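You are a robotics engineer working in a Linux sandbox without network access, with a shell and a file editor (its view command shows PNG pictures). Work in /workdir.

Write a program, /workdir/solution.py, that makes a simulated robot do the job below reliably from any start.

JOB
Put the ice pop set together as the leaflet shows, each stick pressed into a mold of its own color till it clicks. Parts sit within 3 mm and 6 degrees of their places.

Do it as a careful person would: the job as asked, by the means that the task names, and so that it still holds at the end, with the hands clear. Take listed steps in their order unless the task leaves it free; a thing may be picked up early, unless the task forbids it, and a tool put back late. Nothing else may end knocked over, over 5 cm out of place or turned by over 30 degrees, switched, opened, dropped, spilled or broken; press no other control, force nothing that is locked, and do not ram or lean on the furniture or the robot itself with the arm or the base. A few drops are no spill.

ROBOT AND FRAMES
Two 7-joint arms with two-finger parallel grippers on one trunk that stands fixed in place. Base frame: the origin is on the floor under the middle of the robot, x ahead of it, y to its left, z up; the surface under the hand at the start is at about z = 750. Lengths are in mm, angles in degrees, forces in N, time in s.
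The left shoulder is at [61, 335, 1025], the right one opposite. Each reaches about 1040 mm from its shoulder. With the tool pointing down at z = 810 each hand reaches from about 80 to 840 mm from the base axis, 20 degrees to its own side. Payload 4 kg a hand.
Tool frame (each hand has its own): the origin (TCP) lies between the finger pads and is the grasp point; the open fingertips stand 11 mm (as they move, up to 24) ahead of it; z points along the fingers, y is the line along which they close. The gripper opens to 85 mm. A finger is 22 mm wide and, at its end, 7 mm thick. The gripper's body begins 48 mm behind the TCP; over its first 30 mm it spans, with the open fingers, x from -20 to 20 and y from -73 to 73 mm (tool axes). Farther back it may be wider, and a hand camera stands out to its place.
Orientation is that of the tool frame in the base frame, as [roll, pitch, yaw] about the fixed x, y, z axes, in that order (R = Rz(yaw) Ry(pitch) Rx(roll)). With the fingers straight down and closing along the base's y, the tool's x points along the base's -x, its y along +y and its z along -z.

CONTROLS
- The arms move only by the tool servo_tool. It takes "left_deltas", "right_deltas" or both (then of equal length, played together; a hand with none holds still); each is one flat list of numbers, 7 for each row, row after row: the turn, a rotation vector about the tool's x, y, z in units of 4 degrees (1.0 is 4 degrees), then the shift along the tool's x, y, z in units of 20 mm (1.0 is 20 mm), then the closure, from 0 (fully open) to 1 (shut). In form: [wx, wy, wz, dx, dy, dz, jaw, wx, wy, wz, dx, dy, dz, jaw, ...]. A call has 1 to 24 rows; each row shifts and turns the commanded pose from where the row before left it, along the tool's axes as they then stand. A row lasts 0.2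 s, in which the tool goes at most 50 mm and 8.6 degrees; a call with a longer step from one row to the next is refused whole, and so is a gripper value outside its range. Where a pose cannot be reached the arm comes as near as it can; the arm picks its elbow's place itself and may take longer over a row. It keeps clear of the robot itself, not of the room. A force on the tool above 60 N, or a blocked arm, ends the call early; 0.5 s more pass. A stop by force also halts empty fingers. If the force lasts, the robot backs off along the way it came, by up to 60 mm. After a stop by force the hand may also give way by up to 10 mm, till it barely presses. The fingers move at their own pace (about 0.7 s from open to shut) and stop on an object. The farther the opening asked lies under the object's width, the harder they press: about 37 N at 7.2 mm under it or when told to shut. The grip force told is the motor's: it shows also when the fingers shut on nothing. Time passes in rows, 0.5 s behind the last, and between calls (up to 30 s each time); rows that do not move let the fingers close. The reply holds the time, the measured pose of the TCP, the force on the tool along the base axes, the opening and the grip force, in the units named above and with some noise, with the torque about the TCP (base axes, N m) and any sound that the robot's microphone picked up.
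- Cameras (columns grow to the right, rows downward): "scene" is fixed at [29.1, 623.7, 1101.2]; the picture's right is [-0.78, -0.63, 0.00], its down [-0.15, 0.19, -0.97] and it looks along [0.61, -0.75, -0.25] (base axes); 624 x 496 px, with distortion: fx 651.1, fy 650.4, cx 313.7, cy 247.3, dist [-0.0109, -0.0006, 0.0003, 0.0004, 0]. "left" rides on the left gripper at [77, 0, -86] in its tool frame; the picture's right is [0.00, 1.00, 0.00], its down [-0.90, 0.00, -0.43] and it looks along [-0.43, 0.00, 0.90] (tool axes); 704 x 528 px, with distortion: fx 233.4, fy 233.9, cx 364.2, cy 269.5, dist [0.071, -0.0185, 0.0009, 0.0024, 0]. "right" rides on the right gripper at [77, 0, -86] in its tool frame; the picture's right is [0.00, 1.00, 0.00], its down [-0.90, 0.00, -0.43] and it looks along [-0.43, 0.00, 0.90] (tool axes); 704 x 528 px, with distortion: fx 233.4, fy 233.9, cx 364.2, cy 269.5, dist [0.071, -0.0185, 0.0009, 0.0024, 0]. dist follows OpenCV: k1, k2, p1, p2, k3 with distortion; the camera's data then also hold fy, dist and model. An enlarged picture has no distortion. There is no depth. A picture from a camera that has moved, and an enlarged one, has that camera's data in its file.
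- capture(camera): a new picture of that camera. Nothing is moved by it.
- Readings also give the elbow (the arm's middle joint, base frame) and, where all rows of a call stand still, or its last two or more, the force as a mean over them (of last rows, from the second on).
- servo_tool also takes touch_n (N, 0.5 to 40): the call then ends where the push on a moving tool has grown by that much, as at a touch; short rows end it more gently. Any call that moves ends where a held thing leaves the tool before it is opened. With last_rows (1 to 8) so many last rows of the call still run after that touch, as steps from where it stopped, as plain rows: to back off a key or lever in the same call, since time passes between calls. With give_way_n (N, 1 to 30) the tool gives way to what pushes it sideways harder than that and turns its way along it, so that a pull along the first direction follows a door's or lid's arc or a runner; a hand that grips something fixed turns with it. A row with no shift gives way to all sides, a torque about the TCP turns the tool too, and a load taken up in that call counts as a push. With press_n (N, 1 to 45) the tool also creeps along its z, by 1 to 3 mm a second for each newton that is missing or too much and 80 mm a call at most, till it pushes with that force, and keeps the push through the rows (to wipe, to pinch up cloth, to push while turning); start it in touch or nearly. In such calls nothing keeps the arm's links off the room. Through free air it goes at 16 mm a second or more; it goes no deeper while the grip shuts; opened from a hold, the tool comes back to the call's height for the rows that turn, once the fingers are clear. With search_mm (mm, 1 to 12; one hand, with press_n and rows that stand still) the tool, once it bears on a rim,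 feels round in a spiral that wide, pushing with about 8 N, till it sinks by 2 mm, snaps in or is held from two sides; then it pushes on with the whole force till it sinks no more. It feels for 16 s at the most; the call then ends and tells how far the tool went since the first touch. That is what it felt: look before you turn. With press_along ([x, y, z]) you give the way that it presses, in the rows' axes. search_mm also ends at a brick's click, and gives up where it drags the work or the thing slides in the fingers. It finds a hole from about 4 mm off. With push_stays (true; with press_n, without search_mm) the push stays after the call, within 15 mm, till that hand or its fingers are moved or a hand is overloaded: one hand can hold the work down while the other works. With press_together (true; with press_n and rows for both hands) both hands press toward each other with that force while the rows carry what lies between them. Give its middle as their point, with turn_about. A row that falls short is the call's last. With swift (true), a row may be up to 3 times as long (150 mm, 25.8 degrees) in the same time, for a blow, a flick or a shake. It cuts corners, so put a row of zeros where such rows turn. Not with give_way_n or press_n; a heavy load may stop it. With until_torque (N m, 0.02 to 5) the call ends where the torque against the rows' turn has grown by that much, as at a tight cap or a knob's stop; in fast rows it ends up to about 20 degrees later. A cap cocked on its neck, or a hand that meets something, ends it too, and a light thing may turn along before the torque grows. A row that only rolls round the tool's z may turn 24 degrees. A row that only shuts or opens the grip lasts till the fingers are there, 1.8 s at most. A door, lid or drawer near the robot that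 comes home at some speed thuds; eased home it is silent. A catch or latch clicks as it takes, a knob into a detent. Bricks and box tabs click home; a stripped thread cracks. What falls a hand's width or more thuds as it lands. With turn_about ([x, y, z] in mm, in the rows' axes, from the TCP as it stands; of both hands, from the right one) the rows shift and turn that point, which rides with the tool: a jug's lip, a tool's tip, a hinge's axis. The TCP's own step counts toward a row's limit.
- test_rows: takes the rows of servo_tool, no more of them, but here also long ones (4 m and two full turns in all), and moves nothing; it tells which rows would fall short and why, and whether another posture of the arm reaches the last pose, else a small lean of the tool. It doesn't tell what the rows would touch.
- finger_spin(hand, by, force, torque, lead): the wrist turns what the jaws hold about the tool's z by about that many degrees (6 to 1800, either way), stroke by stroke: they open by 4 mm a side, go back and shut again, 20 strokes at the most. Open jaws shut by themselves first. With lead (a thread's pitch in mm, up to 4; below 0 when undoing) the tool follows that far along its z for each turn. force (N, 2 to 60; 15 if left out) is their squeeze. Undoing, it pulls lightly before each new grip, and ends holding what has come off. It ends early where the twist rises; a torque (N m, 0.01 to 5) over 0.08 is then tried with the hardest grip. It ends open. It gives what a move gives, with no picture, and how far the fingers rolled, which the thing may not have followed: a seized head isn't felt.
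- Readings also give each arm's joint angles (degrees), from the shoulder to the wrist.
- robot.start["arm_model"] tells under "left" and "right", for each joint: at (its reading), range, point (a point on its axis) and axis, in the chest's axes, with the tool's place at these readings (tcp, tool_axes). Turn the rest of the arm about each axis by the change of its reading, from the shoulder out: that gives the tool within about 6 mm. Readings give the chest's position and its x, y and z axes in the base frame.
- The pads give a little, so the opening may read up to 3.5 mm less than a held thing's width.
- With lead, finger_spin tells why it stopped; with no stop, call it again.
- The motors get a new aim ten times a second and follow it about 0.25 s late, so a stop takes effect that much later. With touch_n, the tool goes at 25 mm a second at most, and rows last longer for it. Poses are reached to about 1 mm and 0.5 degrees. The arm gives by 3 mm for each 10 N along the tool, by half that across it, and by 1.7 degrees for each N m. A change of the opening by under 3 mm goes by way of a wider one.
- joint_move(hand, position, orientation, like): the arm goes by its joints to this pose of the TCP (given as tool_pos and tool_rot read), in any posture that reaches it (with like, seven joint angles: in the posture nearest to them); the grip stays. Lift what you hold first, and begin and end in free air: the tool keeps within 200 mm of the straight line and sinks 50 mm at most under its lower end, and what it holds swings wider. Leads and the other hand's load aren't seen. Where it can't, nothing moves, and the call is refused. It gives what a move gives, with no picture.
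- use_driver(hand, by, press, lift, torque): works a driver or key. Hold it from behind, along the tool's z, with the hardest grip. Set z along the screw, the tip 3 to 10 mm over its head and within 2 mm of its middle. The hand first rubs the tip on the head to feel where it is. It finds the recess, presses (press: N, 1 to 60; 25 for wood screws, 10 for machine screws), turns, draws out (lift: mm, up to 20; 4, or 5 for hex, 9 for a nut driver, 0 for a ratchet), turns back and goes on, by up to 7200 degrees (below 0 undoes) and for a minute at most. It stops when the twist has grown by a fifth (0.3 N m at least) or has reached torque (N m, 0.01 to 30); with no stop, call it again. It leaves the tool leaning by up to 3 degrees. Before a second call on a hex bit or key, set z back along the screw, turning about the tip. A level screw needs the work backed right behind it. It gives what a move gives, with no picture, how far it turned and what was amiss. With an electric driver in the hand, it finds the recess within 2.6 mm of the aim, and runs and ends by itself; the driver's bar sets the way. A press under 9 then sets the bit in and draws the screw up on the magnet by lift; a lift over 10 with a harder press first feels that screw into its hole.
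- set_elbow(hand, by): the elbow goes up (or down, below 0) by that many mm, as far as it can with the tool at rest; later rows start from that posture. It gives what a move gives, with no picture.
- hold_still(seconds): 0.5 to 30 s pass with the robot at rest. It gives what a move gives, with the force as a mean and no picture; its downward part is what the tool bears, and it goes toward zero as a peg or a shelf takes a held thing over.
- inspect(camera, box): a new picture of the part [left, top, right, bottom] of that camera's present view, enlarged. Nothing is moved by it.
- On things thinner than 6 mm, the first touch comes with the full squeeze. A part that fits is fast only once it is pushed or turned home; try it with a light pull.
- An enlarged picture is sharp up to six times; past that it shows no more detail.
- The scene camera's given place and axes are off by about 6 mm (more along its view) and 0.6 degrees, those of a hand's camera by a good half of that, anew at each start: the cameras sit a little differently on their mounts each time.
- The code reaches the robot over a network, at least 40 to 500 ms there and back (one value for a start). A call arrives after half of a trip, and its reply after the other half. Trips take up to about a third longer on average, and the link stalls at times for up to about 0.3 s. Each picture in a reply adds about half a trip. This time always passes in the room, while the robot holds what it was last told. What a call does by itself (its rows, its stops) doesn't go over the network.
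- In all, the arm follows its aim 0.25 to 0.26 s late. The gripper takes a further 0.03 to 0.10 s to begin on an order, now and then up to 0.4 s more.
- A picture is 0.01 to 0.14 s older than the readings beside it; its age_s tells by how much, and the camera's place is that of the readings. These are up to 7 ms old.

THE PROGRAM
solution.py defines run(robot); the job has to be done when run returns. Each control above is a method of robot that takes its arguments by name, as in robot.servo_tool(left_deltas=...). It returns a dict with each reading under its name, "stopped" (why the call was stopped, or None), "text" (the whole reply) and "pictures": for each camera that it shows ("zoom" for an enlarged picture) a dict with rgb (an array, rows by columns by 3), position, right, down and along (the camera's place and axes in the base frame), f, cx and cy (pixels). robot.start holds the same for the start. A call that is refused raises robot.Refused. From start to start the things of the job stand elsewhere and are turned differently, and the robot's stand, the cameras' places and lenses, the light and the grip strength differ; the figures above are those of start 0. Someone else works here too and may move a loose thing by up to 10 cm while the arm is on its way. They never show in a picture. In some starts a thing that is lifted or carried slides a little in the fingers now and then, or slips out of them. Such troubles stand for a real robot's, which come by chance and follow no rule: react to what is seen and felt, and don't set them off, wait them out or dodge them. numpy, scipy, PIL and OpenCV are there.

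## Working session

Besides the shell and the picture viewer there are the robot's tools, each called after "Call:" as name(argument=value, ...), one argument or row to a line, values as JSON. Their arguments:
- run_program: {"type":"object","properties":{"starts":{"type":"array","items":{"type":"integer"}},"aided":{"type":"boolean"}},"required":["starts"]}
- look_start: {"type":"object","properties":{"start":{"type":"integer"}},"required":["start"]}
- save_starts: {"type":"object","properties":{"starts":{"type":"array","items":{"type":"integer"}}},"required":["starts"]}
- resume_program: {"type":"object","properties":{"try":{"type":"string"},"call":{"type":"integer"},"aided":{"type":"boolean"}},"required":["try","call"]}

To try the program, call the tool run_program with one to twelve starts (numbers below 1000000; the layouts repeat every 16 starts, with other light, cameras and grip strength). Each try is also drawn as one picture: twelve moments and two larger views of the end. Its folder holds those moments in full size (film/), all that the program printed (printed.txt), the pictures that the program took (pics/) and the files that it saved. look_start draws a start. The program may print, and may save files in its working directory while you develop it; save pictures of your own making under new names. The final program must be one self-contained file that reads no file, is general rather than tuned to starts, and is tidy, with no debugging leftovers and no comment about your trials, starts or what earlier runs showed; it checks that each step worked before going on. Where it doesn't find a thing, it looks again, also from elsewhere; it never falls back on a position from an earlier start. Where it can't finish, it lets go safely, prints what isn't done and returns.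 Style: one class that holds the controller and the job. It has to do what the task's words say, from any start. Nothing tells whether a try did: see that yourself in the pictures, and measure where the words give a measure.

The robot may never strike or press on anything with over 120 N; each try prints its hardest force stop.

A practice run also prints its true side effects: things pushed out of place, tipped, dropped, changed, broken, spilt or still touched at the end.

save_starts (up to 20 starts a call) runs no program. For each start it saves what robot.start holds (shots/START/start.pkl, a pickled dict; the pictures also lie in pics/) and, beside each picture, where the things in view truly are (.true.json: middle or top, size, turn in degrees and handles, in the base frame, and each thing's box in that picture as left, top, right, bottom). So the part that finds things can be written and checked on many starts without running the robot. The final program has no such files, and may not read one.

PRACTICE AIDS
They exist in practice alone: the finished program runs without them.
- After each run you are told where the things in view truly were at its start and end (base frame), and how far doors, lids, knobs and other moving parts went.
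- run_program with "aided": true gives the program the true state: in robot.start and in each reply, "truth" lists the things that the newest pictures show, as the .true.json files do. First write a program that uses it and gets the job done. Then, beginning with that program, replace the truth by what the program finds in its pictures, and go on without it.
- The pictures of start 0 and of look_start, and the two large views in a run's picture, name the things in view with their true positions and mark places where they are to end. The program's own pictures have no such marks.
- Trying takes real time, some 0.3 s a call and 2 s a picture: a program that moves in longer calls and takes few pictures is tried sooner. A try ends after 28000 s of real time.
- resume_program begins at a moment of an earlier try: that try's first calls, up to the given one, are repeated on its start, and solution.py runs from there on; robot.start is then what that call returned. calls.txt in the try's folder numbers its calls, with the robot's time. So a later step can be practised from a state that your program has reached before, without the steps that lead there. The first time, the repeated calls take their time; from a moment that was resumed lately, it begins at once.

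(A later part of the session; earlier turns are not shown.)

Call:
run_program(
  starts=[0],
  aided=true,
)

```text
start 0: the program ran to its end; ended at 5 s after 14 calls; force stops 0; side effects: none; picture: runs/002_start0/film.png
truly, at the start (base frame, mm): blue stand leg middle [693.0, 55.0, 804.0], turned -90.0 degrees; blue stand leg middle [693.0, -295.0, 804.0], turned -90.0 degrees; white rack plate middle [698.0, -120.0, 776.0], turned -90.0 degrees; red ice pop mold middle [628.0, 247.0, 805.0], turned 63.0 degrees; yellow ice pop mold middle [694.0, 100.0, 805.0], turned -161.0 degrees; green ice pop mold middle [396.0, 115.0, 763.0], turned 78.0 degrees; green ice pop mold middle [704.0, 170.0, 805.0], turned 135.0 degrees; red ice pop mold middle [530.0, 294.0, 805.0], turned -165.0 degrees; yellow ice pop mold middle [629.0, 146.0, 805.0], turned 92.0 degrees; red ice pop stick middle [525.0, -292.0, 779.0], turned -171.0 degrees; yellow ice pop stick middle [636.0, -350.0, 779.0], turned -112.0 degrees; green ice pop stick middle [421.0, -326.0, 767.0], turned -134.0 degrees; green ice pop stick middle [414.0, -91.0, 766.0], turned -56.0 degrees; red ice pop stick middle [387.0, -159.0, 766.0], turned -14.0 degrees; yellow ice pop stick middle [410.0, -464.0, 767.0], turned 2.0 degrees; ice pop stand foot middle [538.0, -120.0, 775.0], turned -90.0 degrees
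truly, at the end (base frame, mm): blue stand leg middle [693.0, 55.0, 804.0], turned -90.0 degrees; blue stand leg middle [693.0, -295.0, 804.0], turned -90.0 degrees; white rack plate middle [698.0, -120.0, 776.0], turned -90.0 degrees; red ice pop mold middle [628.0, 247.0, 805.0], turned 63.0 degrees; yellow ice pop mold middle [694.0, 100.0, 805.0], turned -161.0 degrees; green ice pop mold middle [396.0, 115.0, 763.0], turned 78.0 degrees; green ice pop mold middle [704.0, 170.0, 805.0], turned 135.0 degrees; red ice pop mold middle [530.0, 294.0, 805.0], turned -165.0 degrees; yellow ice pop mold middle [629.0, 146.0, 805.0], turned 92.0 degrees; red ice pop stick middle [525.0, -292.0, 779.0], turned -171.0 degrees; yellow ice pop stick middle [636.0, -350.0, 779.0], turned -112.0 degrees; green ice pop stick middle [421.0, -326.0, 767.0], turned -134.0 degrees; green ice pop stick middle [414.0, -91.0, 766.0], turned -56.0 degrees; red ice pop stick middle [387.0, -159.0, 766.0], turned -14.0 degrees; yellow ice pop stick middle [410.0, -464.0, 767.0], turned 2.0 degrees; ice pop stand foot middle [538.0, -120.0, 775.0], turned -90.0 degrees

right_tool_pos: [472.6, -266.5, 968.6]
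right_tool_rot: [-180.0, 0.0, -179.9]
right_wrist_force: [0.9, 0.1, -0.4]
right_ft_torque: [-0.02, 0.0, 0.0]
right_gripper_width: 85.2
right_finger_force: 0.1
right_joint angles: [-34.2, 36.0, -69.2, 96.6, 35.1, 72.6, 137.5]
right_elbow: [251.8, -472.7, 1373.0]
right joints allow a turn about the tool's z of: [350.0, -70.0]
chest position: [-0.0, 0.0, 1024.7]
chest axes: [[1.0, 0.0, 0.0], [0.0, 1.0, 0.0], [0.0, 0.0, 1.0]] dict_keys(['stopped', 'text', 'time', 'left_tool_pos', 'left_tool_rot', 'left_wrist_force', 'left_ft_torque', 'left_gripper_width', 'left_finger_force', 'left_joint angles', 'left_elbow', 'right_tool_pos', 'right_tool_rot', 'right_wrist_force', 'right_ft_torque', 'right_gripper_width', 'right_finger_force', 'right_joint angles', 'right_elbow', "right joints allow a turn about the tool's z of", 'chest position', 'chest axes', 'truth', 'pictures']) dict_keys([])
time: 4.4
left_tool_pos: [433.8, 152.0, 1096.9]
left_tool_rot: [180.0, 0.0, 180.0]
left_wrist_force: [-0.1, 1.0, -0.3]
left_mean force: [0.21, -0.11, 0.06]
left_ft_torque: [0.01, -0.02, 0.0]
left_gripper_width: 85.4
left_finger_force: 0.1
left_joint angles: [5.5, 15.9, -27.2, 80.3, 7.2, 85.6, 147.6]
left_elbow: [172.9, 327.4, 1429.5]
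right_tool_pos: [472.6, -266.6, 968.6]
right_tool_rot: [-180.0, 0.0, 180.0]
right_wrist_force: [0.5, 0.2, -0.1]
right_mean force: [0.24, -0.08, 0.15]
right_ft_torque: [-0.01, 0.0, 0.01]
right_gripper_width: 85.2
right_finger_force: 0.1
right_joint angles: [-34.3, 35.9, -69.3, 96.7, 35.1, 72.5, 137.5]
right_elbow: [252.6, -475.4, 1370.1]
chest position: [-0.0, 0.0, 1024.7]
chest axes: [[1.0, 0.0, 0.0], [0.0, 1.0, 0.0], [0.0, 0.0, 1.0]] dict_keys(['stopped', 'text', 'time', 'left_tool_pos', 'left_tool_rot', 'left_wrist_force', 'left_mean force', 'left_ft_torque', 'left_gripper_width', 'left_finger_force', 'left_joint angles', 'left_elbow', 'right_tool_pos', 'right_tool_rot', 'right_wrist_force', 'right_mean force', 'right_ft_torque', 'right_gripper_width', 'right_finger_force', 'right_joint angles', 'right_elbow', 'chest position', 'chest axes', 'truth', 'pictures'])
right hand would fall short: row 1 (row 1: joint 4, 7 at its end (1 is at the shoulder); short by 322.0 mm and 0.0 degrees; no clear posture reaches the last pose from here) dict_keys(['stopped', 'text', 'right hand would fall short', 'truth', 'pictures'])
/workdir/runs/002_start0 2 3.13.15 (main, Aug  5 2026, 12:25:43) [GCC 15.3.0]
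0.08421611785888672
```

```bash
cd /workdir; ls -R runs/002_start0 | head -80; head -60 runs/002_start0/printed.txt; cat runs/002_start0/calls.txt; tail -3 runs/002_start0/printed.txt
```

```text
runs/002_start0:
calls.txt
film
film.png
pics
printed.txt
solution.py

runs/002_start0/film:
00_0s.png
01_0s.png
02_0s.png
03_0s.png
04_0s.png
05_0s.png
06_5s.png
07_5s.png
08_5s.png
09_5s.png
10_5s.png
11_5s.png

runs/002_start0/pics:
000_left.json
000_left.png
000_right.json
000_right.png
000_scene.json
000_scene.png
001_zoom.json
001_zoom.png
002_zoom.json
002_zoom.png
003_zoom.json
003_zoom.png
004_zoom.json
004_zoom.png
005_zoom.json
005_zoom.png
006_zoom.json
006_zoom.png
007_zoom.json
007_zoom.png
008_zoom.json
008_zoom.png
009_zoom.json
009_zoom.png
010_zoom.json
010_zoom.png
011_right.json
011_right.png
2.31 times; it has an f, cx and cy of its own
{'position': array([  29.1,  623.7, 1101.2]), 'right': array([-0.7781, -0.6281,  0.    ]), 'down': array([-0.1549,  0.1919, -0.9691]), 'along': array([ 0.6087, -0.7541, -0.2466]), 'f': 1500.9, 'cx': 586.4, 'cy': 299.9, 'age_s': 0.102} (497, 624, 3)
3.01 times; it has an f, cx and cy of its own
{'position': array([ 396.8, -267.1, 1115.7]), 'right': array([ 8.e-04,  1.e+00, -1.e-03]), 'down': array([ 9.021e-01, -3.000e-04,  4.316e-01]), 'along': array([ 0.4316, -0.0013, -0.9021]), 'f': 703.1, 'cx': 221.8, 'cy': 567.5, 'age_s': 0.073} (525, 704, 3)
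taken dict_keys(['stopped', 'text', 'taken', 'truth', 'pictures'])
time: 3.3
left_tool_pos: [433.8, 152.0, 1096.9]
left_tool_rot: [180.0, 0.0, 180.0]
left_wrist_force: [0.9, 0.5, 0.0]
left_ft_torque: [0.04, 0.0, 0.02]
left_gripper_width: 85.4
left_finger_force: 0.2
left_joint angles: [5.5, 15.9, -27.2, 80.3, 7.2, 85.6, 147.6]
left_elbow: [172.9, 327.4, 1429.5]
right_tool_pos: [472.6, -266.5, 968.6]
right_tool_rot: [-180.0, 0.0, -179.9]
right_wrist_force: [0.9, 0.1, -0.4]
right_ft_torque: [-0.02, 0.0, 0.0]
right_gripper_width: 85.2
right_finger_force: 0.1
right_joint angles: [-34.2, 36.0, -69.2, 96.6, 35.1, 72.6, 137.5]
right_elbow: [251.8, -472.7, 1373.0]
right joints allow a turn about the tool's z of: [350.0, -70.0]
chest position: [-0.0, 0.0, 1024.7]
chest axes: [[1.0, 0.0, 0.0], [0.0, 1.0, 0.0], [0.0, 0.0, 1.0]] dict_keys(['stopped', 'text', 'time', 'left_tool_pos', 'left_tool_rot', 'left_wrist_force', 'left_ft_torque', 'left_gripper_width', 'left_finger_force', 'left_joint angles', 'left_elbow', 'right_tool_pos', 'right_tool_rot', 'right_wrist_force', 'right_ft_torque', 'right_gripper_width', 'right_finger_force', 'right_joint angles', 'right_elbow', "right joints allow a turn about the tool's z of", 'chest position', 'chest axes', 'truth', 'pictures']) dict_keys([])
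time: 4.4
left_tool_pos: [433.8, 152.0, 1096.9]
left_tool_rot: [180.0, 0.0, 180.0]
left_wrist_force: [-0.1, 1.0, -0.3]
left_mean force: [0.21, -0.11, 0.06]
left_ft_torque: [0.01, -0.02, 0.0]
left_gripper_width: 85.4
left_finger_force: 0.1
left_joint angles: [5.5, 15.9, -27.2, 80.3, 7.2, 85.6, 147.6]
left_elbow: [172.9, 327.4, 1429.5]
right_tool_pos: [472.6, -266.6, 968.6]
right_tool_rot: [-180.0, 0.0, 180.0]
right_wrist_force: [0.5, 0.2, -0.1]
right_mean force: [0.24, -0.08, 0.15]
right_ft_torque: [-0.01, 0.0, 0.01]
right_gripper_width: 85.2
right_finger_force: 0.1
right_joint angles: [-34.3, 35.9, -69.3, 96.7, 35.1, 72.5, 137.5]
right_elbow: [252.6, -475.4, 1370.1]
chest position: [-0.0, 0.0, 1024.7]
chest axes: [[1.0, 0.0, 0.0], [0.0, 1.0, 0.0], [0.0, 0.0, 1.0]] dict_keys(['stopped', 'text', 'time', 'left_tool_pos', 'left_tool_rot', 'left_wrist_force', 'left_mean force', 'left_ft_torque', 'left_gripper_width', 'left_finger_force', 'left_joint angles', 'left_elbow', 'right_tool_pos', 'right_tool_rot', 'right_wrist_force', 'right_mean force', 'right_ft_torque', 'right_gripper_width', 'right_finger_force', 'right_joint angles', 'right_elbow', 'chest position', 'chest axes', 'truth', 'pictures'])
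right hand would fall short: row 1 (row 1: joint 4, 7 at its end (1 is at the shoulder); short by 322.0 mm and 0.0 degrees; no clear posture reaches the last pose from here) dict_keys(['stopped', 'text', 'right hand would fall short', 'truth', 'pictures'])
/workdir/runs/002_start0 2 3.13.15 (main, Aug  5 2026, 12:25:43) [GCC 15.3.0]
0.08421611785888672
1 0.1 s inspect
2 0.4 s inspect
3 0.6 s inspect
4 0.8 s inspect
5 0.9 s inspect
6 1.1 s inspect
7 1.3 s inspect
8 1.5 s inspect
9 1.6 s inspect
10 1.8 s inspect
11 2.0 s capture
12 3.3 s servo_tool
13 4.4 s hold_still
14 4.5 s test_rows
right hand would fall short: row 1 (row 1: joint 4, 7 at its end (1 is at the shoulder); short by 322.0 mm and 0.0 degrees; no clear posture reaches the last pose from here) dict_keys(['stopped', 'text', 'right hand would fall short', 'truth', 'pictures'])
/workdir/runs/002_start0 2 3.13.15 (main, Aug  5 2026, 12:25:43) [GCC 15.3.0]
0.08421611785888672
```

```bash
cd /workdir; cat > mont.py <<'E'
import sys
from PIL import Image
out=sys.argv[1]; cols=int(sys.argv[2]); sc=float(sys.argv[3]); fs=sys.argv[4:]
ims=[Image.open(f).convert('RGB') for f in fs]
ims=[i.resize((int(i.width*sc),int(i.height*sc)),Image.LANCZOS) if sc!=1 else i for i in ims]
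w=max(i.width for i in ims);h=max(i.height for i in ims)
M=Image.new('RGB',(w*cols,h*((len(ims)+cols-1)//cols)))
for k,i in enumerate(ims): M.paste(i,((k%cols)*w,(k//cols)*h))
M.save(out)
E
P=runs/002_start0/pics; python3 mont.py v/a.png 2 1 $P/00{2,3,8,9}_zoom.png; python3 mont.py v/b.png 2 1 $P/00{4,5,6,7}_zoom.png
```

```text
(no output)
```

View /workdir/v/a.png

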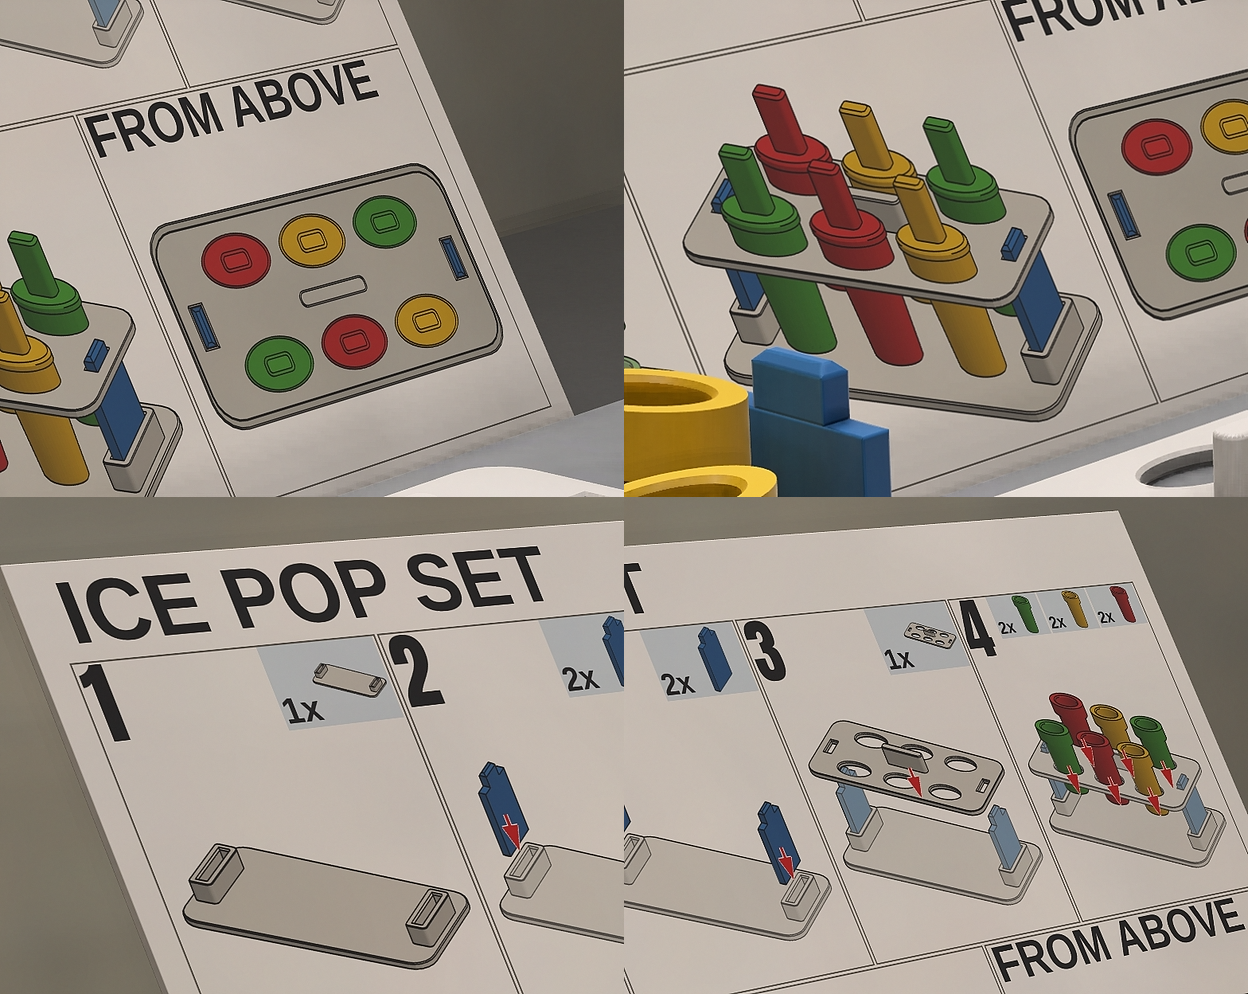

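View /workdir/v/b.png

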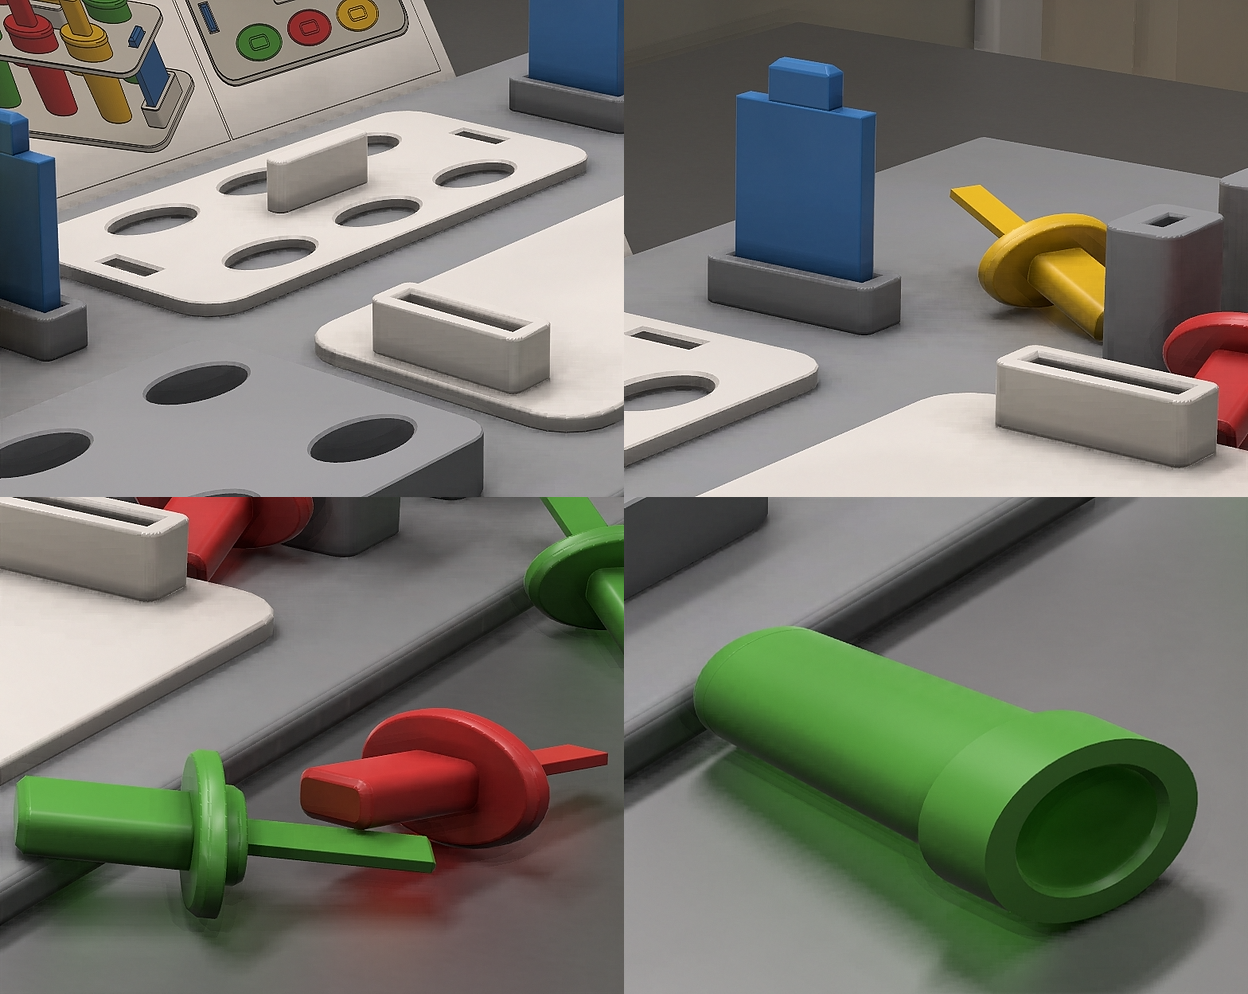

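```bash
cd /workdir; cat > lib0.py <<'E'
import numpy as np, pickle, time
from scipy.spatial.transform import Rotation as Ro
def pose(p,R):
    T=np.eye(4);T[:3,:3]=R;T[:3,3]=p;return T
def rot(ax,deg):
    v=np.eye(3)['xyz'.index(ax)] if isinstance(ax,str) else np.asarray(ax,float)/np.linalg.norm(ax)
    return Ro.from_rotvec(v*np.radians(deg)).as_matrix()
DOWN=np.diag([-1.,1,-1])
class X:
    def __init__(s,robot):
        s.robot=robot;s.r=robot.start;s.jaw={'left':0,'right':0};s.shots=[]
    def T(s,h): return pose(s.r[h+'_tool_pos'],Ro.from_euler('xyz',s.r[h+'_tool_rot'],degrees=True).as_matrix())
    def rows(s,h,T,step=40,ang=8):
        A=s.T(h);rv=Ro.from_matrix(A[:3,:3].T@T[:3,:3]).as_rotvec();d=T[:3,3]-A[:3,3]
        n=max(1,int(np.ceil(max(np.linalg.norm(d)/step,np.degrees(np.linalg.norm(rv))/ang))))
        out=[]
        for i in range(n):
            R=A[:3,:3]@Ro.from_rotvec(rv*i/n).as_matrix()
            out.append(list(np.degrees(rv)/n/4)+list(R.T@d/n/20)+[s.jaw[h]])
        return out
    def go(s,h,T,step=40,ang=8,fix=0,tag='',**k):
        rows=s.rows(h,T,step,ang)
        for i in range(0,len(rows),24):
            s.r=s.robot.servo_tool(**{h+'_deltas':[float(v) for r in rows[i:i+24] for v in r]},**k)
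            if s.r['stopped']: break
        s.say(h,T,tag)
        if fix and not s.r['stopped']: s.go(h,T,fix=fix-1,tag=' fix')
    def say(s,h,T=None,tag=''):
        A=s.T(h);e=''
        if T is not None: e=f"err {np.round(A[:3,3]-T[:3,3],1)} {np.round(Ro.from_matrix(A[:3,:3]@T[:3,:3].T).as_rotvec(degrees=True),1)}"
        std=('time','left_','right_','chest','right joints','left joints')
        extra=[l for l in s.r['text'].split('\n') if not l.startswith(std)]
        print(tag,h,s.r['time'],s.r[h+'_tool_pos'],e,'q',np.round(s.r[h+'_joint angles']).astype(int),'F',s.r[h+'_wrist_force'],'w',s.r[h+'_gripper_width'],s.r[h+'_finger_force'],extra or '')
    def jm(s,h,T,like=None):
        k={} if like is None else {'like':list(like)}
        s.r=s.robot.joint_move(hand=h,position=T[:3,3].tolist(),orientation=Ro.from_matrix(T[:3,:3]).as_euler('xyz',degrees=True).tolist(),**k)
        s.say(h,T,'jm')
    def grip(s,h,j,n=1):
        s.jaw[h]=j;s.r=s.robot.servo_tool(**{h+'_deltas':[0,0,0,0,0,0,j]*n});s.say(h,None,'grip')
    def still(s,t=0.5): s.r=s.robot.hold_still(seconds=t)
    def shot(s,c,box=None,tag=''):
        r=s.robot.capture(camera=c) if box is None else s.robot.inspect(camera=c,box=[int(b) for b in box])
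        p=dict(list(r['pictures'].values())[0]);p['cam']=c;p['tag']=tag;p['truth']=r.get('truth')
        if c!='scene': p['T']=s.T(c);p['w']=s.r[c+'_gripper_width']
        p['TT']={h:(s.T(h),s.r[h+'_gripper_width']) for h in ('left','right')}
        s.shots.append(p);return p
    def zoom(s,c,P,rad,tag=''):
        p=s.robot.start['pictures'][c] if 'pictures' in s.robot.start and c in s.robot.start['pictures'] else None
        if c=='scene': q=np.array([p['right'],p['down'],p['along']])@(np.array(P)-p['position']);f,cx,cy=p['f'],p['cx'],p['cy'];W,H=624,496
        else:
            T=s.T(c);q=np.array([[0,1,0],[-.902,0,-.431],[-.431,0,.902]])@(T[:3,:3].T@(np.array(P)-T[:3,3])-[77,0,-87]);f,cx,cy=233.4,364,269.5;W,H=704,528
        u=cx+f*q[0]/q[2];v=cy+f*q[1]/q[2];r=f*rad/q[2]
        return s.shot(c,[max(0,u-r*W/H),max(0,v-r),min(W,u+r*W/H),min(H,v+r)],tag)
    def save(s): pickle.dump(s.shots,open('shots.pkl','wb'))
def look(P,dist,az,el,roll=0):
    """tool pose whose camera sees P from azimuth az, elevation el"""
    R=rot('z',az)@rot('y',-(90-el-25.5))@DOWN
    al=R@np.array([-.431,0,.902])
    R=rot(al,roll)@R
    return pose(np.array(P)-al*dist-R@np.array([77,0,-87]),R)
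E
cat lib0.py > solution.py; cat >> solution.py <<'E'
def run(robot):
    x=X(robot);h='right'
    x.go('left',pose([350,450,1100],DOWN))
    for yaw,p,tilt in [(0,[560,-120,960],0),(-90,[600,-140,960],0),(-180,[560,-120,960],0),(-180,[530,-120,1000],20),(-90,[600,-200,1000],25),(0,[560,-120,1000],-20)]:
        T=pose(p,rot('z',-yaw)@rot('y',tilt)@DOWN)
        x.go(h,T,fix=1); x.still(); x.shot(h,tag='cal')
        x.zoom(h,[698,-120,768],110,'plate'); x.zoom(h,[538,-120,768],110,'foot')
    x.go(h,pose([480,-330,950],DOWN));x.still();x.shot(h,tag='posts');x.zoom(h,[540,-370,780],110,'posts')
    x.zoom(h,[421,-326,767],55,'stick');x.zoom(h,[387,-159,767],70,'stick')
    for az,el in [(0,30),(46,40),(100,45),(-44,45)]:
        x.go(h,look([421,-326,767],260,az,el+25));x.still();x.zoom(h,[421,-326,767],55,'stick')
    x.go(h,pose([400,-400,1050],DOWN))
    h='left'
    for yaw,p,tilt in [(0,[480,130,980],0),(90,[500,150,980],0),(180,[480,130,980],10)]:
        T=pose(p,rot('z',yaw)@rot('y',tilt)@DOWN)
        x.go(h,T,fix=1); x.still(); x.shot(h,tag='cal')
        x.zoom(h,[396,115,763],55,'lying');x.zoom(h,[530,294,805],55,'mold');x.zoom(h,[693,55,805],55,'leg')
    x.save()
E
```

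```text
(no output)
```

Call:
run_program(
  starts=[0],
)

```text
start 0: the program ran to its end; ended at 67 s after 77 calls; force stops 0; side effects: none; picture: runs/003_start0/film.png
truly, at the start (base frame, mm): blue stand leg middle [693.0, 55.0, 804.0], turned -90.0 degrees; blue stand leg middle [693.0, -295.0, 804.0], turned -90.0 degrees; white rack plate middle [698.0, -120.0, 776.0], turned -90.0 degrees; red ice pop mold middle [628.0, 247.0, 805.0], turned 63.0 degrees; yellow ice pop mold middle [694.0, 100.0, 805.0], turned -161.0 degrees; green ice pop mold middle [396.0, 115.0, 763.0], turned 78.0 degrees; green ice pop mold middle [704.0, 170.0, 805.0], turned 135.0 degrees; red ice pop mold middle [530.0, 294.0, 805.0], turned -165.0 degrees; yellow ice pop mold middle [629.0, 146.0, 805.0], turned 92.0 degrees; red ice pop stick middle [525.0, -292.0, 779.0], turned -171.0 degrees; yellow ice pop stick middle [636.0, -350.0, 779.0], turned -112.0 degrees; green ice pop stick middle [421.0, -326.0, 767.0], turned -134.0 degrees; green ice pop stick middle [414.0, -91.0, 766.0], turned -56.0 degrees; red ice pop stick middle [387.0, -159.0, 766.0], turned -14.0 degrees; yellow ice pop stick middle [410.0, -464.0, 767.0], turned 2.0 degrees; ice pop stand foot middle [538.0, -120.0, 775.0], turned -90.0 degrees
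truly, at the end (base frame, mm): blue stand leg middle [693.0, 55.0, 804.0], turned -90.0 degrees; blue stand leg middle [693.0, -295.0, 804.0], turned -90.0 degrees; white rack plate middle [698.0, -120.0, 776.0], turned -90.0 degrees; red ice pop mold middle [628.0, 247.0, 805.0], turned 63.0 degrees; yellow ice pop mold middle [694.0, 100.0, 805.0], turned -161.0 degrees; green ice pop mold middle [396.0, 115.0, 763.0], turned 78.0 degrees; green ice pop mold middle [704.0, 170.0, 805.0], turned 135.0 degrees; red ice pop mold middle [530.0, 294.0, 805.0], turned -165.0 degrees; yellow ice pop mold middle [629.0, 146.0, 805.0], turned 92.0 degrees; red ice pop stick middle [525.0, -292.0, 779.0], turned -171.0 degrees; yellow ice pop stick middle [636.0, -350.0, 779.0], turned -112.0 degrees; green ice pop stick middle [421.0, -326.0, 767.0], turned -134.0 degrees; green ice pop stick middle [414.0, -91.0, 766.0], turned -56.0 degrees; red ice pop stick middle [387.0, -159.0, 766.0], turned -14.0 degrees; yellow ice pop stick middle [410.0, -464.0, 767.0], turned 2.0 degrees; ice pop stand foot middle [538.0, -120.0, 775.0], turned -90.0 degrees
oint 6, 7 at its end (1 is at the shoulder); short by 16.0 mm and 7.0 degrees)']
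 fix right 21.6 [579.9, -135.2, 961.3] err [-20.1  64.8 -38.7] [ 24.4  -7.6 -27.5] q [  -6   78 -115   70   88  117  175] F [0.2, -0.1, -0.1] w 85.2 0.0 ['right hand out of reach, approached as far as the arm can: row 1 (row 1: joint 6, 7 at its end (1 is at the shoulder); short by 15.0 mm and 7.0 degrees)']
 right 25.8 [557.2, -121.4, 999.4] err [-2.8 -1.4 -0.6] [ 0.2 -0.  -0.2] q [ -14   60 -100   90   80   95  101] F [-0.2, -0.8, 0.1] w 85.2 0.1 
 fix right 26.6 [560.2, -120.0, 1000.5] err [0.2 0.  0.5] [ 0.2  0.2 -0. ] q [ -14   60 -100   90   80   95  102] F [-0.2, -0.5, -0.9] w 85.2 0.0 
 right 30.9 [483.8, -327.4, 953.7] err [3.8 2.6 3.7] [-0.3 -0.   0.2] q [ -43   64 -102   97   62   98  121] F [-0.5, 0.2, 0.3] w 85.2 0.1 
 right 34.1 [357.5, -327.9, 906.2] err [-4.6 -1.9 -0.5] [-0.4  0.1 -0.2] q [ -55   60 -110  131   64   83   99] F [0.4, 0.0, 0.2] w 85.2 0.1 
 right 38.0 [397.8, -351.6, 913.0] err [ 0.3 -1.3 -1.8] [ 0.4 -0.3  0.3] q [ -50   73 -112  116   64  101  154] F [-0.3, 0.1, 0.0] w 85.2 0.0 
 right 40.9 [411.0, -345.6, 916.1] err [-13.6   0.8  -1.1] [  2.1  -0.9 -24. ] q [ -40   82 -121  114   69  117  175] F [0.8, -0.1, 0.1] w 85.2 0.0 ['right hand out of reach, approached as far as the arm can: row 5 (row 5: joint 6, 7 at its end (1 is at the shoulder); short by 5.0 mm and 7.0 degrees)']
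 right 45.8 [405.1, -312.3, 917.0] err [-1.  -0.7 -0.2] [-0.3 -0.2  0.1] q [-50  55 -94 111  51  80  78] F [-0.2, -0.8, 0.4] w 85.2 0.0 
 right 49.0 [400.9, -401.4, 1050.5] err [ 0.9 -1.4  0.5] [ 0.6  0.3 -0.3] q [ -61   56 -116   97   51  107  129] F [-0.3, -1.2, -0.3] w 85.2 0.0 
 left 52.4 [481.9, 130.6, 980.0] err [1.9 0.6 0. ] [0.  0.  0.1] q [-11  39 -64  86  35  77 124] F [-0.3, 0.5, -0.1] w 85.4 0.0 
 fix left 54.0 [480.9, 128.2, 980.1] err [ 0.9 -1.8  0.1] [ 0. -0. -0.] q [-11  39 -64  86  35  77 124] F [-0.7, -0.1, 0.4] w 85.4 0.0 
 left 58.9 [499.2, 149.4, 981.5] err [-0.8 -0.6  1.5] [ 0.1 -0.2  0.2] q [ -2  31 -40  85  20  72  50] F [0.4, -0.9, 0.9] w 85.4 0.1 
 fix left 59.7 [500.1, 150.1, 979.9] err [ 0.1  0.1 -0.1] [-0.2  0.2 -0.5] q [ -3  31 -40  84  20  72  51] F [0.3, -0.4, -0.9] w 85.4 0.0 
 left 64.6 [479.3, 130.7, 979.6] err [-0.7  0.7 -0.4] [0.3 0.  0.4] q [ 15  20 -18  97  14  56 -39] F [0.0, 0.1, -0.1] w 85.4 0.1 
 fix left 65.4 [480.3, 129.4, 979.6] err [ 0.3 -0.6 -0.4] [-0.4 -0.   0.2] q [ 15  20 -18  97  13  56 -39] F [0.6, 1.2, 0.5] w 85.4 0.1
```

```bash
cd /workdir; cut -c1-170 runs/003_start0/printed.txt | head -12; P=runs/003_start0/pics; ls $P/*.png | wc -l; python3 mont.py v/a.png 2 1 $P/00{1,2,3}_*.png $P/019_*.png
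```

```text
 left 3.7 [347.6, 451.4, 1100.0] err [-2.4  1.4  0. ] [-0.3 -0.2 -0. ] q [ -93   27 -102   95   26   90  170] F [-1.5, -0.7, -0.3] w 85.4 0.1 
 right 5.4 [559.0, -119.1, 958.2] err [-1.   0.9 -1.8] [-0.2  0.2  0. ] q [ -4  48 -59  71  40  82 129] F [0.0, 0.2, -0.6] w 85.2 0.1 
 fix right 6.2 [560.8, -119.9, 961.7] err [0.8 0.1 1.7] [-0.  -0.1  0. ] q [ -5  48 -59  71  40  82 130] F [0.1, -0.1, 0.3] w 85.2 0.0 
 right 10.8 [586.5, -134.1, 961.0] err [-13.5   5.9   1. ] [  0.3  -0.5 -30.2] q [  -6   78 -115   67   88  117  175] F [0.7, -0.2, 0.7] w 85.2 0.0 ['right hand out of re
 fix right 11.7 [586.5, -134.1, 961.1] err [-13.5   5.9   1.1] [  0.3  -0.4 -30.2] q [  -6   78 -115   67   88  117  175] F [0.0, -0.8, -0.6] w 85.2 0.0 ['right hand out 
 right 14.1 [584.9, -133.9, 961.0] err [ 24.9 -13.9   1. ] [ 6.000e-01 -1.000e-01 -1.197e+02] q [  -6   78 -115   68   88  117  175] F [-0.5, 0.2, -0.4] w 85.2 0.0 ['righ
 fix right 14.9 [583.5, -133.9, 960.4] err [ 23.5 -13.9   0.4] [ 1.000e+00 -1.000e-01 -1.193e+02] q [  -6   78 -115   68   88  117  175] F [-0.5, 0.6, -0.7] w 85.2 0.0 ['
 right 17.4 [582.9, -133.0, 960.3] err [ 52.9 -13.  -39.7] [  21.7   12.1 -117.3] q [  -6   78 -115   68   88  117  176] F [-0.2, -0.2, 0.4] w 85.2 0.0 ['right hand out o
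 fix right 18.2 [581.3, -132.8, 960.4] err [ 51.3 -12.8 -39.6] [  21.7   11.6 -117.2] q [  -6   78 -115   69   88  117  175] F [0.6, 0.8, 0.0] w 85.2 0.0 ['right hand out
 right 20.8 [580.5, -133.8, 960.1] err [-19.5  66.2 -39.9] [ 24.7  -7.2 -27.7] q [  -6   78 -115   69   88  117  175] F [-0.5, 1.0, 0.5] w 85.2 0.1 ['right hand out of re
 fix right 21.6 [579.9, -135.2, 961.3] err [-20.1  64.8 -38.7] [ 24.4  -7.6 -27.5] q [  -6   78 -115   70   88  117  175] F [0.2, -0.1, -0.1] w 85.2 0.0 ['right hand out 
 right 25.8 [557.2, -121.4, 999.4] err [-2.8 -1.4 -0.6] [ 0.2 -0.  -0.2] q [ -14   60 -100   90   80   95  101] F [-0.2, -0.8, 0.1] w 85.2 0.1 
41Traceback (most recent call last):
  File "/workdir/mont.py", line 4, in <module>
    ims=[Image.open(f).convert('RGB') for f in fs]
         ~~~~~~~~~~^^^
    fp = builtins.open(filename, "rb")
FileNotFoundError: [Errno 2] No such file or directory: 'runs/003_start0/pics/001_*.png'
```

View /workdir/v/a.png

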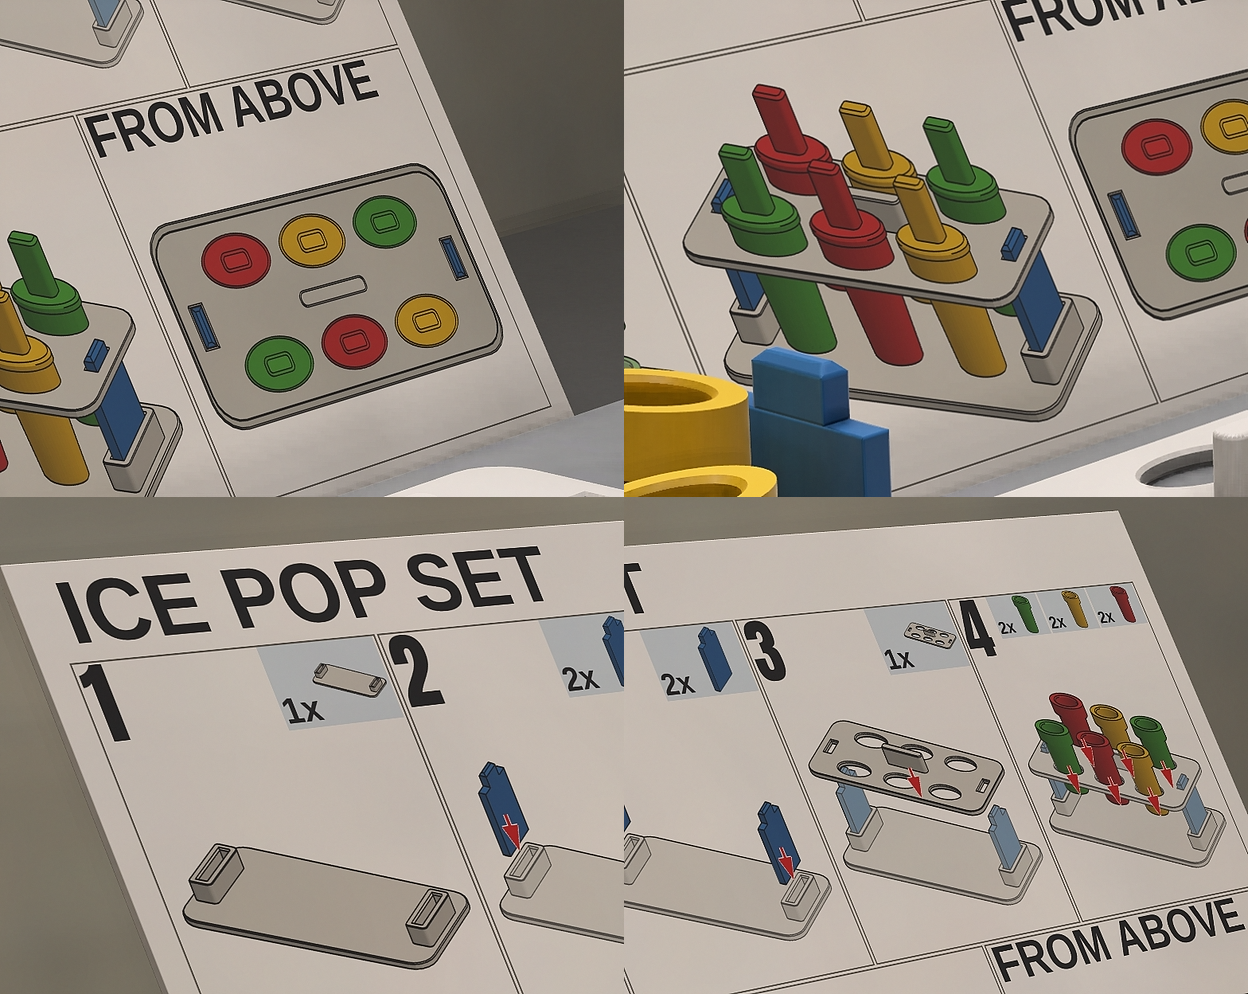

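```bash
cd /workdir; cat > sm.py <<'E'
import sys,pickle
from PIL import Image
S=pickle.load(open(sys.argv[1]+'/shots.pkl','rb'))
if len(sys.argv)<3:
    print(' '.join(f"{i}:{s['cam'][0]}/{s['tag']}" for i,s in enumerate(S)));sys.exit()
out=sys.argv[2]; cols=int(sys.argv[3]); sc=float(sys.argv[4])
ims=[Image.fromarray(S[int(i)]['rgb']) for i in sys.argv[5:]]
ims=[i.resize((int(i.width*sc),int(i.height*sc)),Image.LANCZOS) if sc!=1 else i for i in ims]
w=max(i.width for i in ims);h=max(i.height for i in ims)
M=Image.new('RGB',(w*cols,h*((len(ims)+cols-1)//cols)))
for k,i in enumerate(ims): M.paste(i,((k%cols)*w,(k//cols)*h))
M.save(out)
E
R=runs/003_start0; python3 sm.py $R; python3 sm.py $R v/a.png 2 1 0 1 2 19;  python3 sm.py $R v/b.png 3 .7 20 21 22 24 27 28 29 36 37
```

```text
0:r/cal 1:r/plate 2:r/foot 3:r/cal 4:r/plate 5:r/foot 6:r/cal 7:r/plate 8:r/foot 9:r/cal 10:r/plate 11:r/foot 12:r/cal 13:r/plate 14:r/foot 15:r/cal 16:r/plate 17:r/foot 18:r/posts 19:r/posts 20:r/stick 21:r/stick 22:r/stick 23:r/stick 24:r/stick 25:r/stick 26:l/cal 27:l/lying 28:l/mold 29:l/leg 30:l/cal 31:l/lying 32:l/mold 33:l/leg 34:l/cal 35:l/lying 36:l/mold 37:l/leg
```

View /workdir/v/a.png

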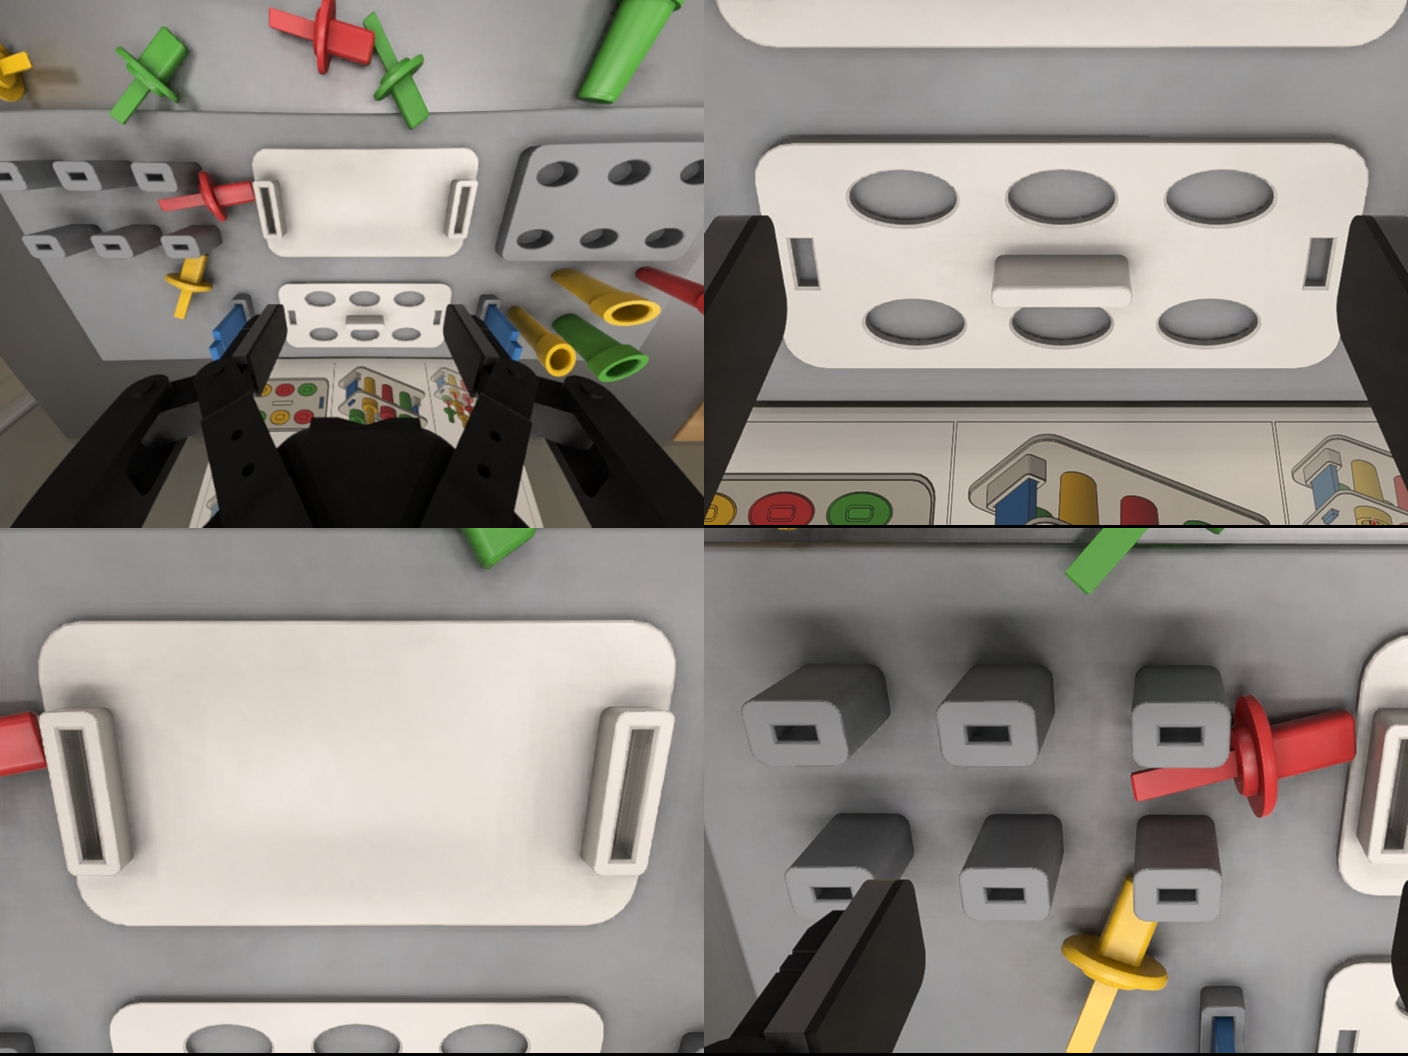

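View /workdir/v/b.png

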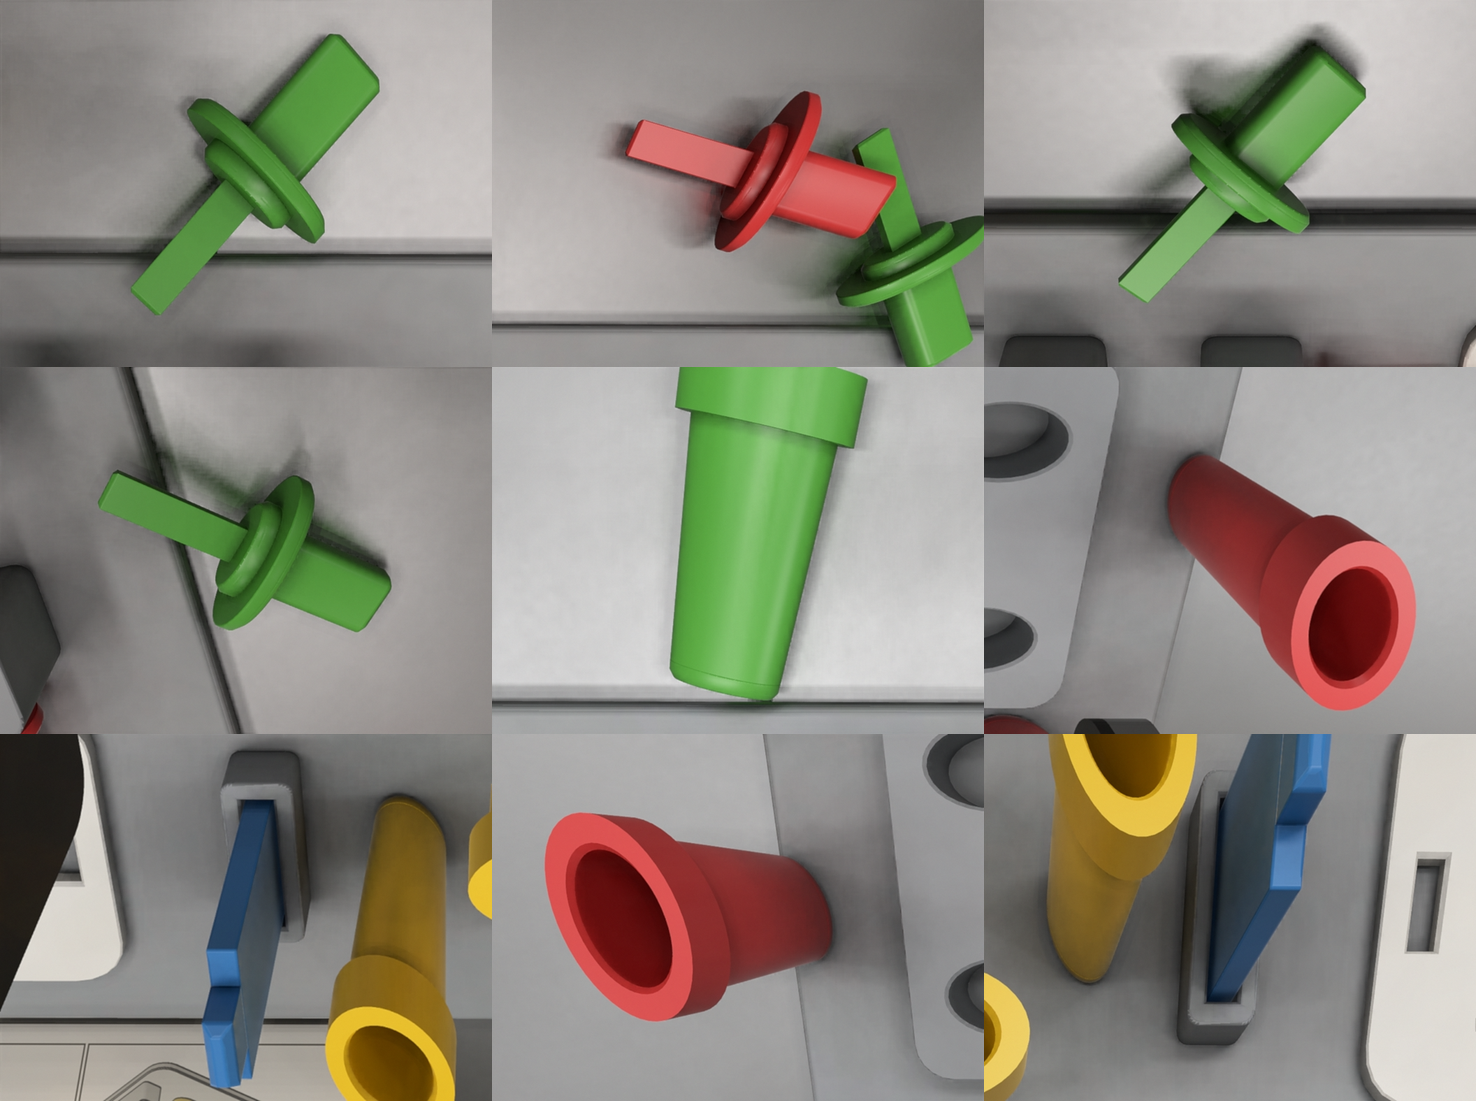

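```bash
cd /workdir; cat > rect.py <<'E'
import pickle,numpy as np,cv2
def proj(p,P,off=(0,0,0)):
    R=np.array([p['right'],p['down'],p['along']]);q=(np.asarray(P,float)-p['position']-np.array(off))@R.T
    x,y=q[...,0]/q[...,2],q[...,1]/q[...,2]
    if 'dist' in p:
        k1,k2,p1,p2,_=p['dist'];r=x*x+y*y;g=1+k1*r+k2*r*r
        x,y=x*g+2*p1*x*y+p2*(r+2*x*x),y*g+p1*(r+2*y*y)+2*p2*x*y
    return np.stack([p['cx']+p['f']*x,p['cy']+p.get('fy',p['f'])*y],-1)
def rect(p,c,z,hx,hy,s=5,grid=10):
    xs=c[0]+hx-np.arange(int(2*hx*s))/s;ys=c[1]+hy-np.arange(int(2*hy*s))/s
    X,Y=np.meshgrid(xs,ys,indexing='ij');uv=proj(p,np.stack([X,Y,X*0+z],-1)).astype('f4')
    im=cv2.remap(p['rgb'],uv[...,0],uv[...,1],cv2.INTER_CUBIC)
    o=im.copy()
    for x in range(-int(hx//grid)*grid,int(hx)+1,grid):
        cv2.line(o,(0,int((hx-x)*s)),(im.shape[1],int((hx-x)*s)),(0,0,255),1);cv2.putText(im,str(x),(0,int((hx-x)*s)),0,.35,(255,0,0))
    for y in range(-int(hy//grid)*grid,int(hy)+1,grid):
        cv2.line(o,(int((hy-y)*s),0),(int((hy-y)*s),im.shape[0]),(0,0,255),1);cv2.putText(im,str(y),(int((hy-y)*s),10),0,.35,(255,0,0))
    return cv2.addWeighted(im,.75,o,.25,0)
E
python3 -c "
from rect import *
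S=pickle.load(open('runs/003_start0/shots.pkl','rb'))
for i in (0,1,3,15,26,30,34):
    p=S[i];T=p['T'];print(np.round(T[:3,:3].T@(p['position']-T[:3,3]),2),np.round(T[:3,:3].T@p['along'],4),np.round(T[:3,:3].T@p['right'],4))
a=rect(S[1],[698,-120],768,65,130);b=rect(S[2],[538,-120],788,65,130)
cv2.imwrite('v/a.png',np.vstack([a,b])[...,::-1])
"
```

```text
[ 76.9  -0.3 -87.8] [-0.4318 -0.001   0.9019] [-5.e-04  1.e+00  9.e-04]
[ 76.9  -0.3 -87.8] [-0.4319 -0.001   0.9019] [-5.e-04  1.e+00  9.e-04]
[ 77.49   0.13 -88.05] [-0.4298 -0.0022  0.9029] [-0.0015  1.      0.0017]
[ 76.33  -0.37 -87.93] [-0.4309 -0.001   0.9023] [-1.0e-04  1.0e+00  1.1e-03]
[ 77.1  -0.3 -87. ] [-0.4313 -0.0012  0.9022] [-5.0e-04  1.0e+00  1.1e-03]
[ 77.21   0.23 -86.83] [-4.295e-01 -8.000e-04  9.031e-01] [-2.e-04  1.e+00  9.e-04]
[ 76.78   0.52 -86.48] [-0.43    0.0011  0.9029] [ 1.0e-04  1.0e+00 -1.1e-03]
```

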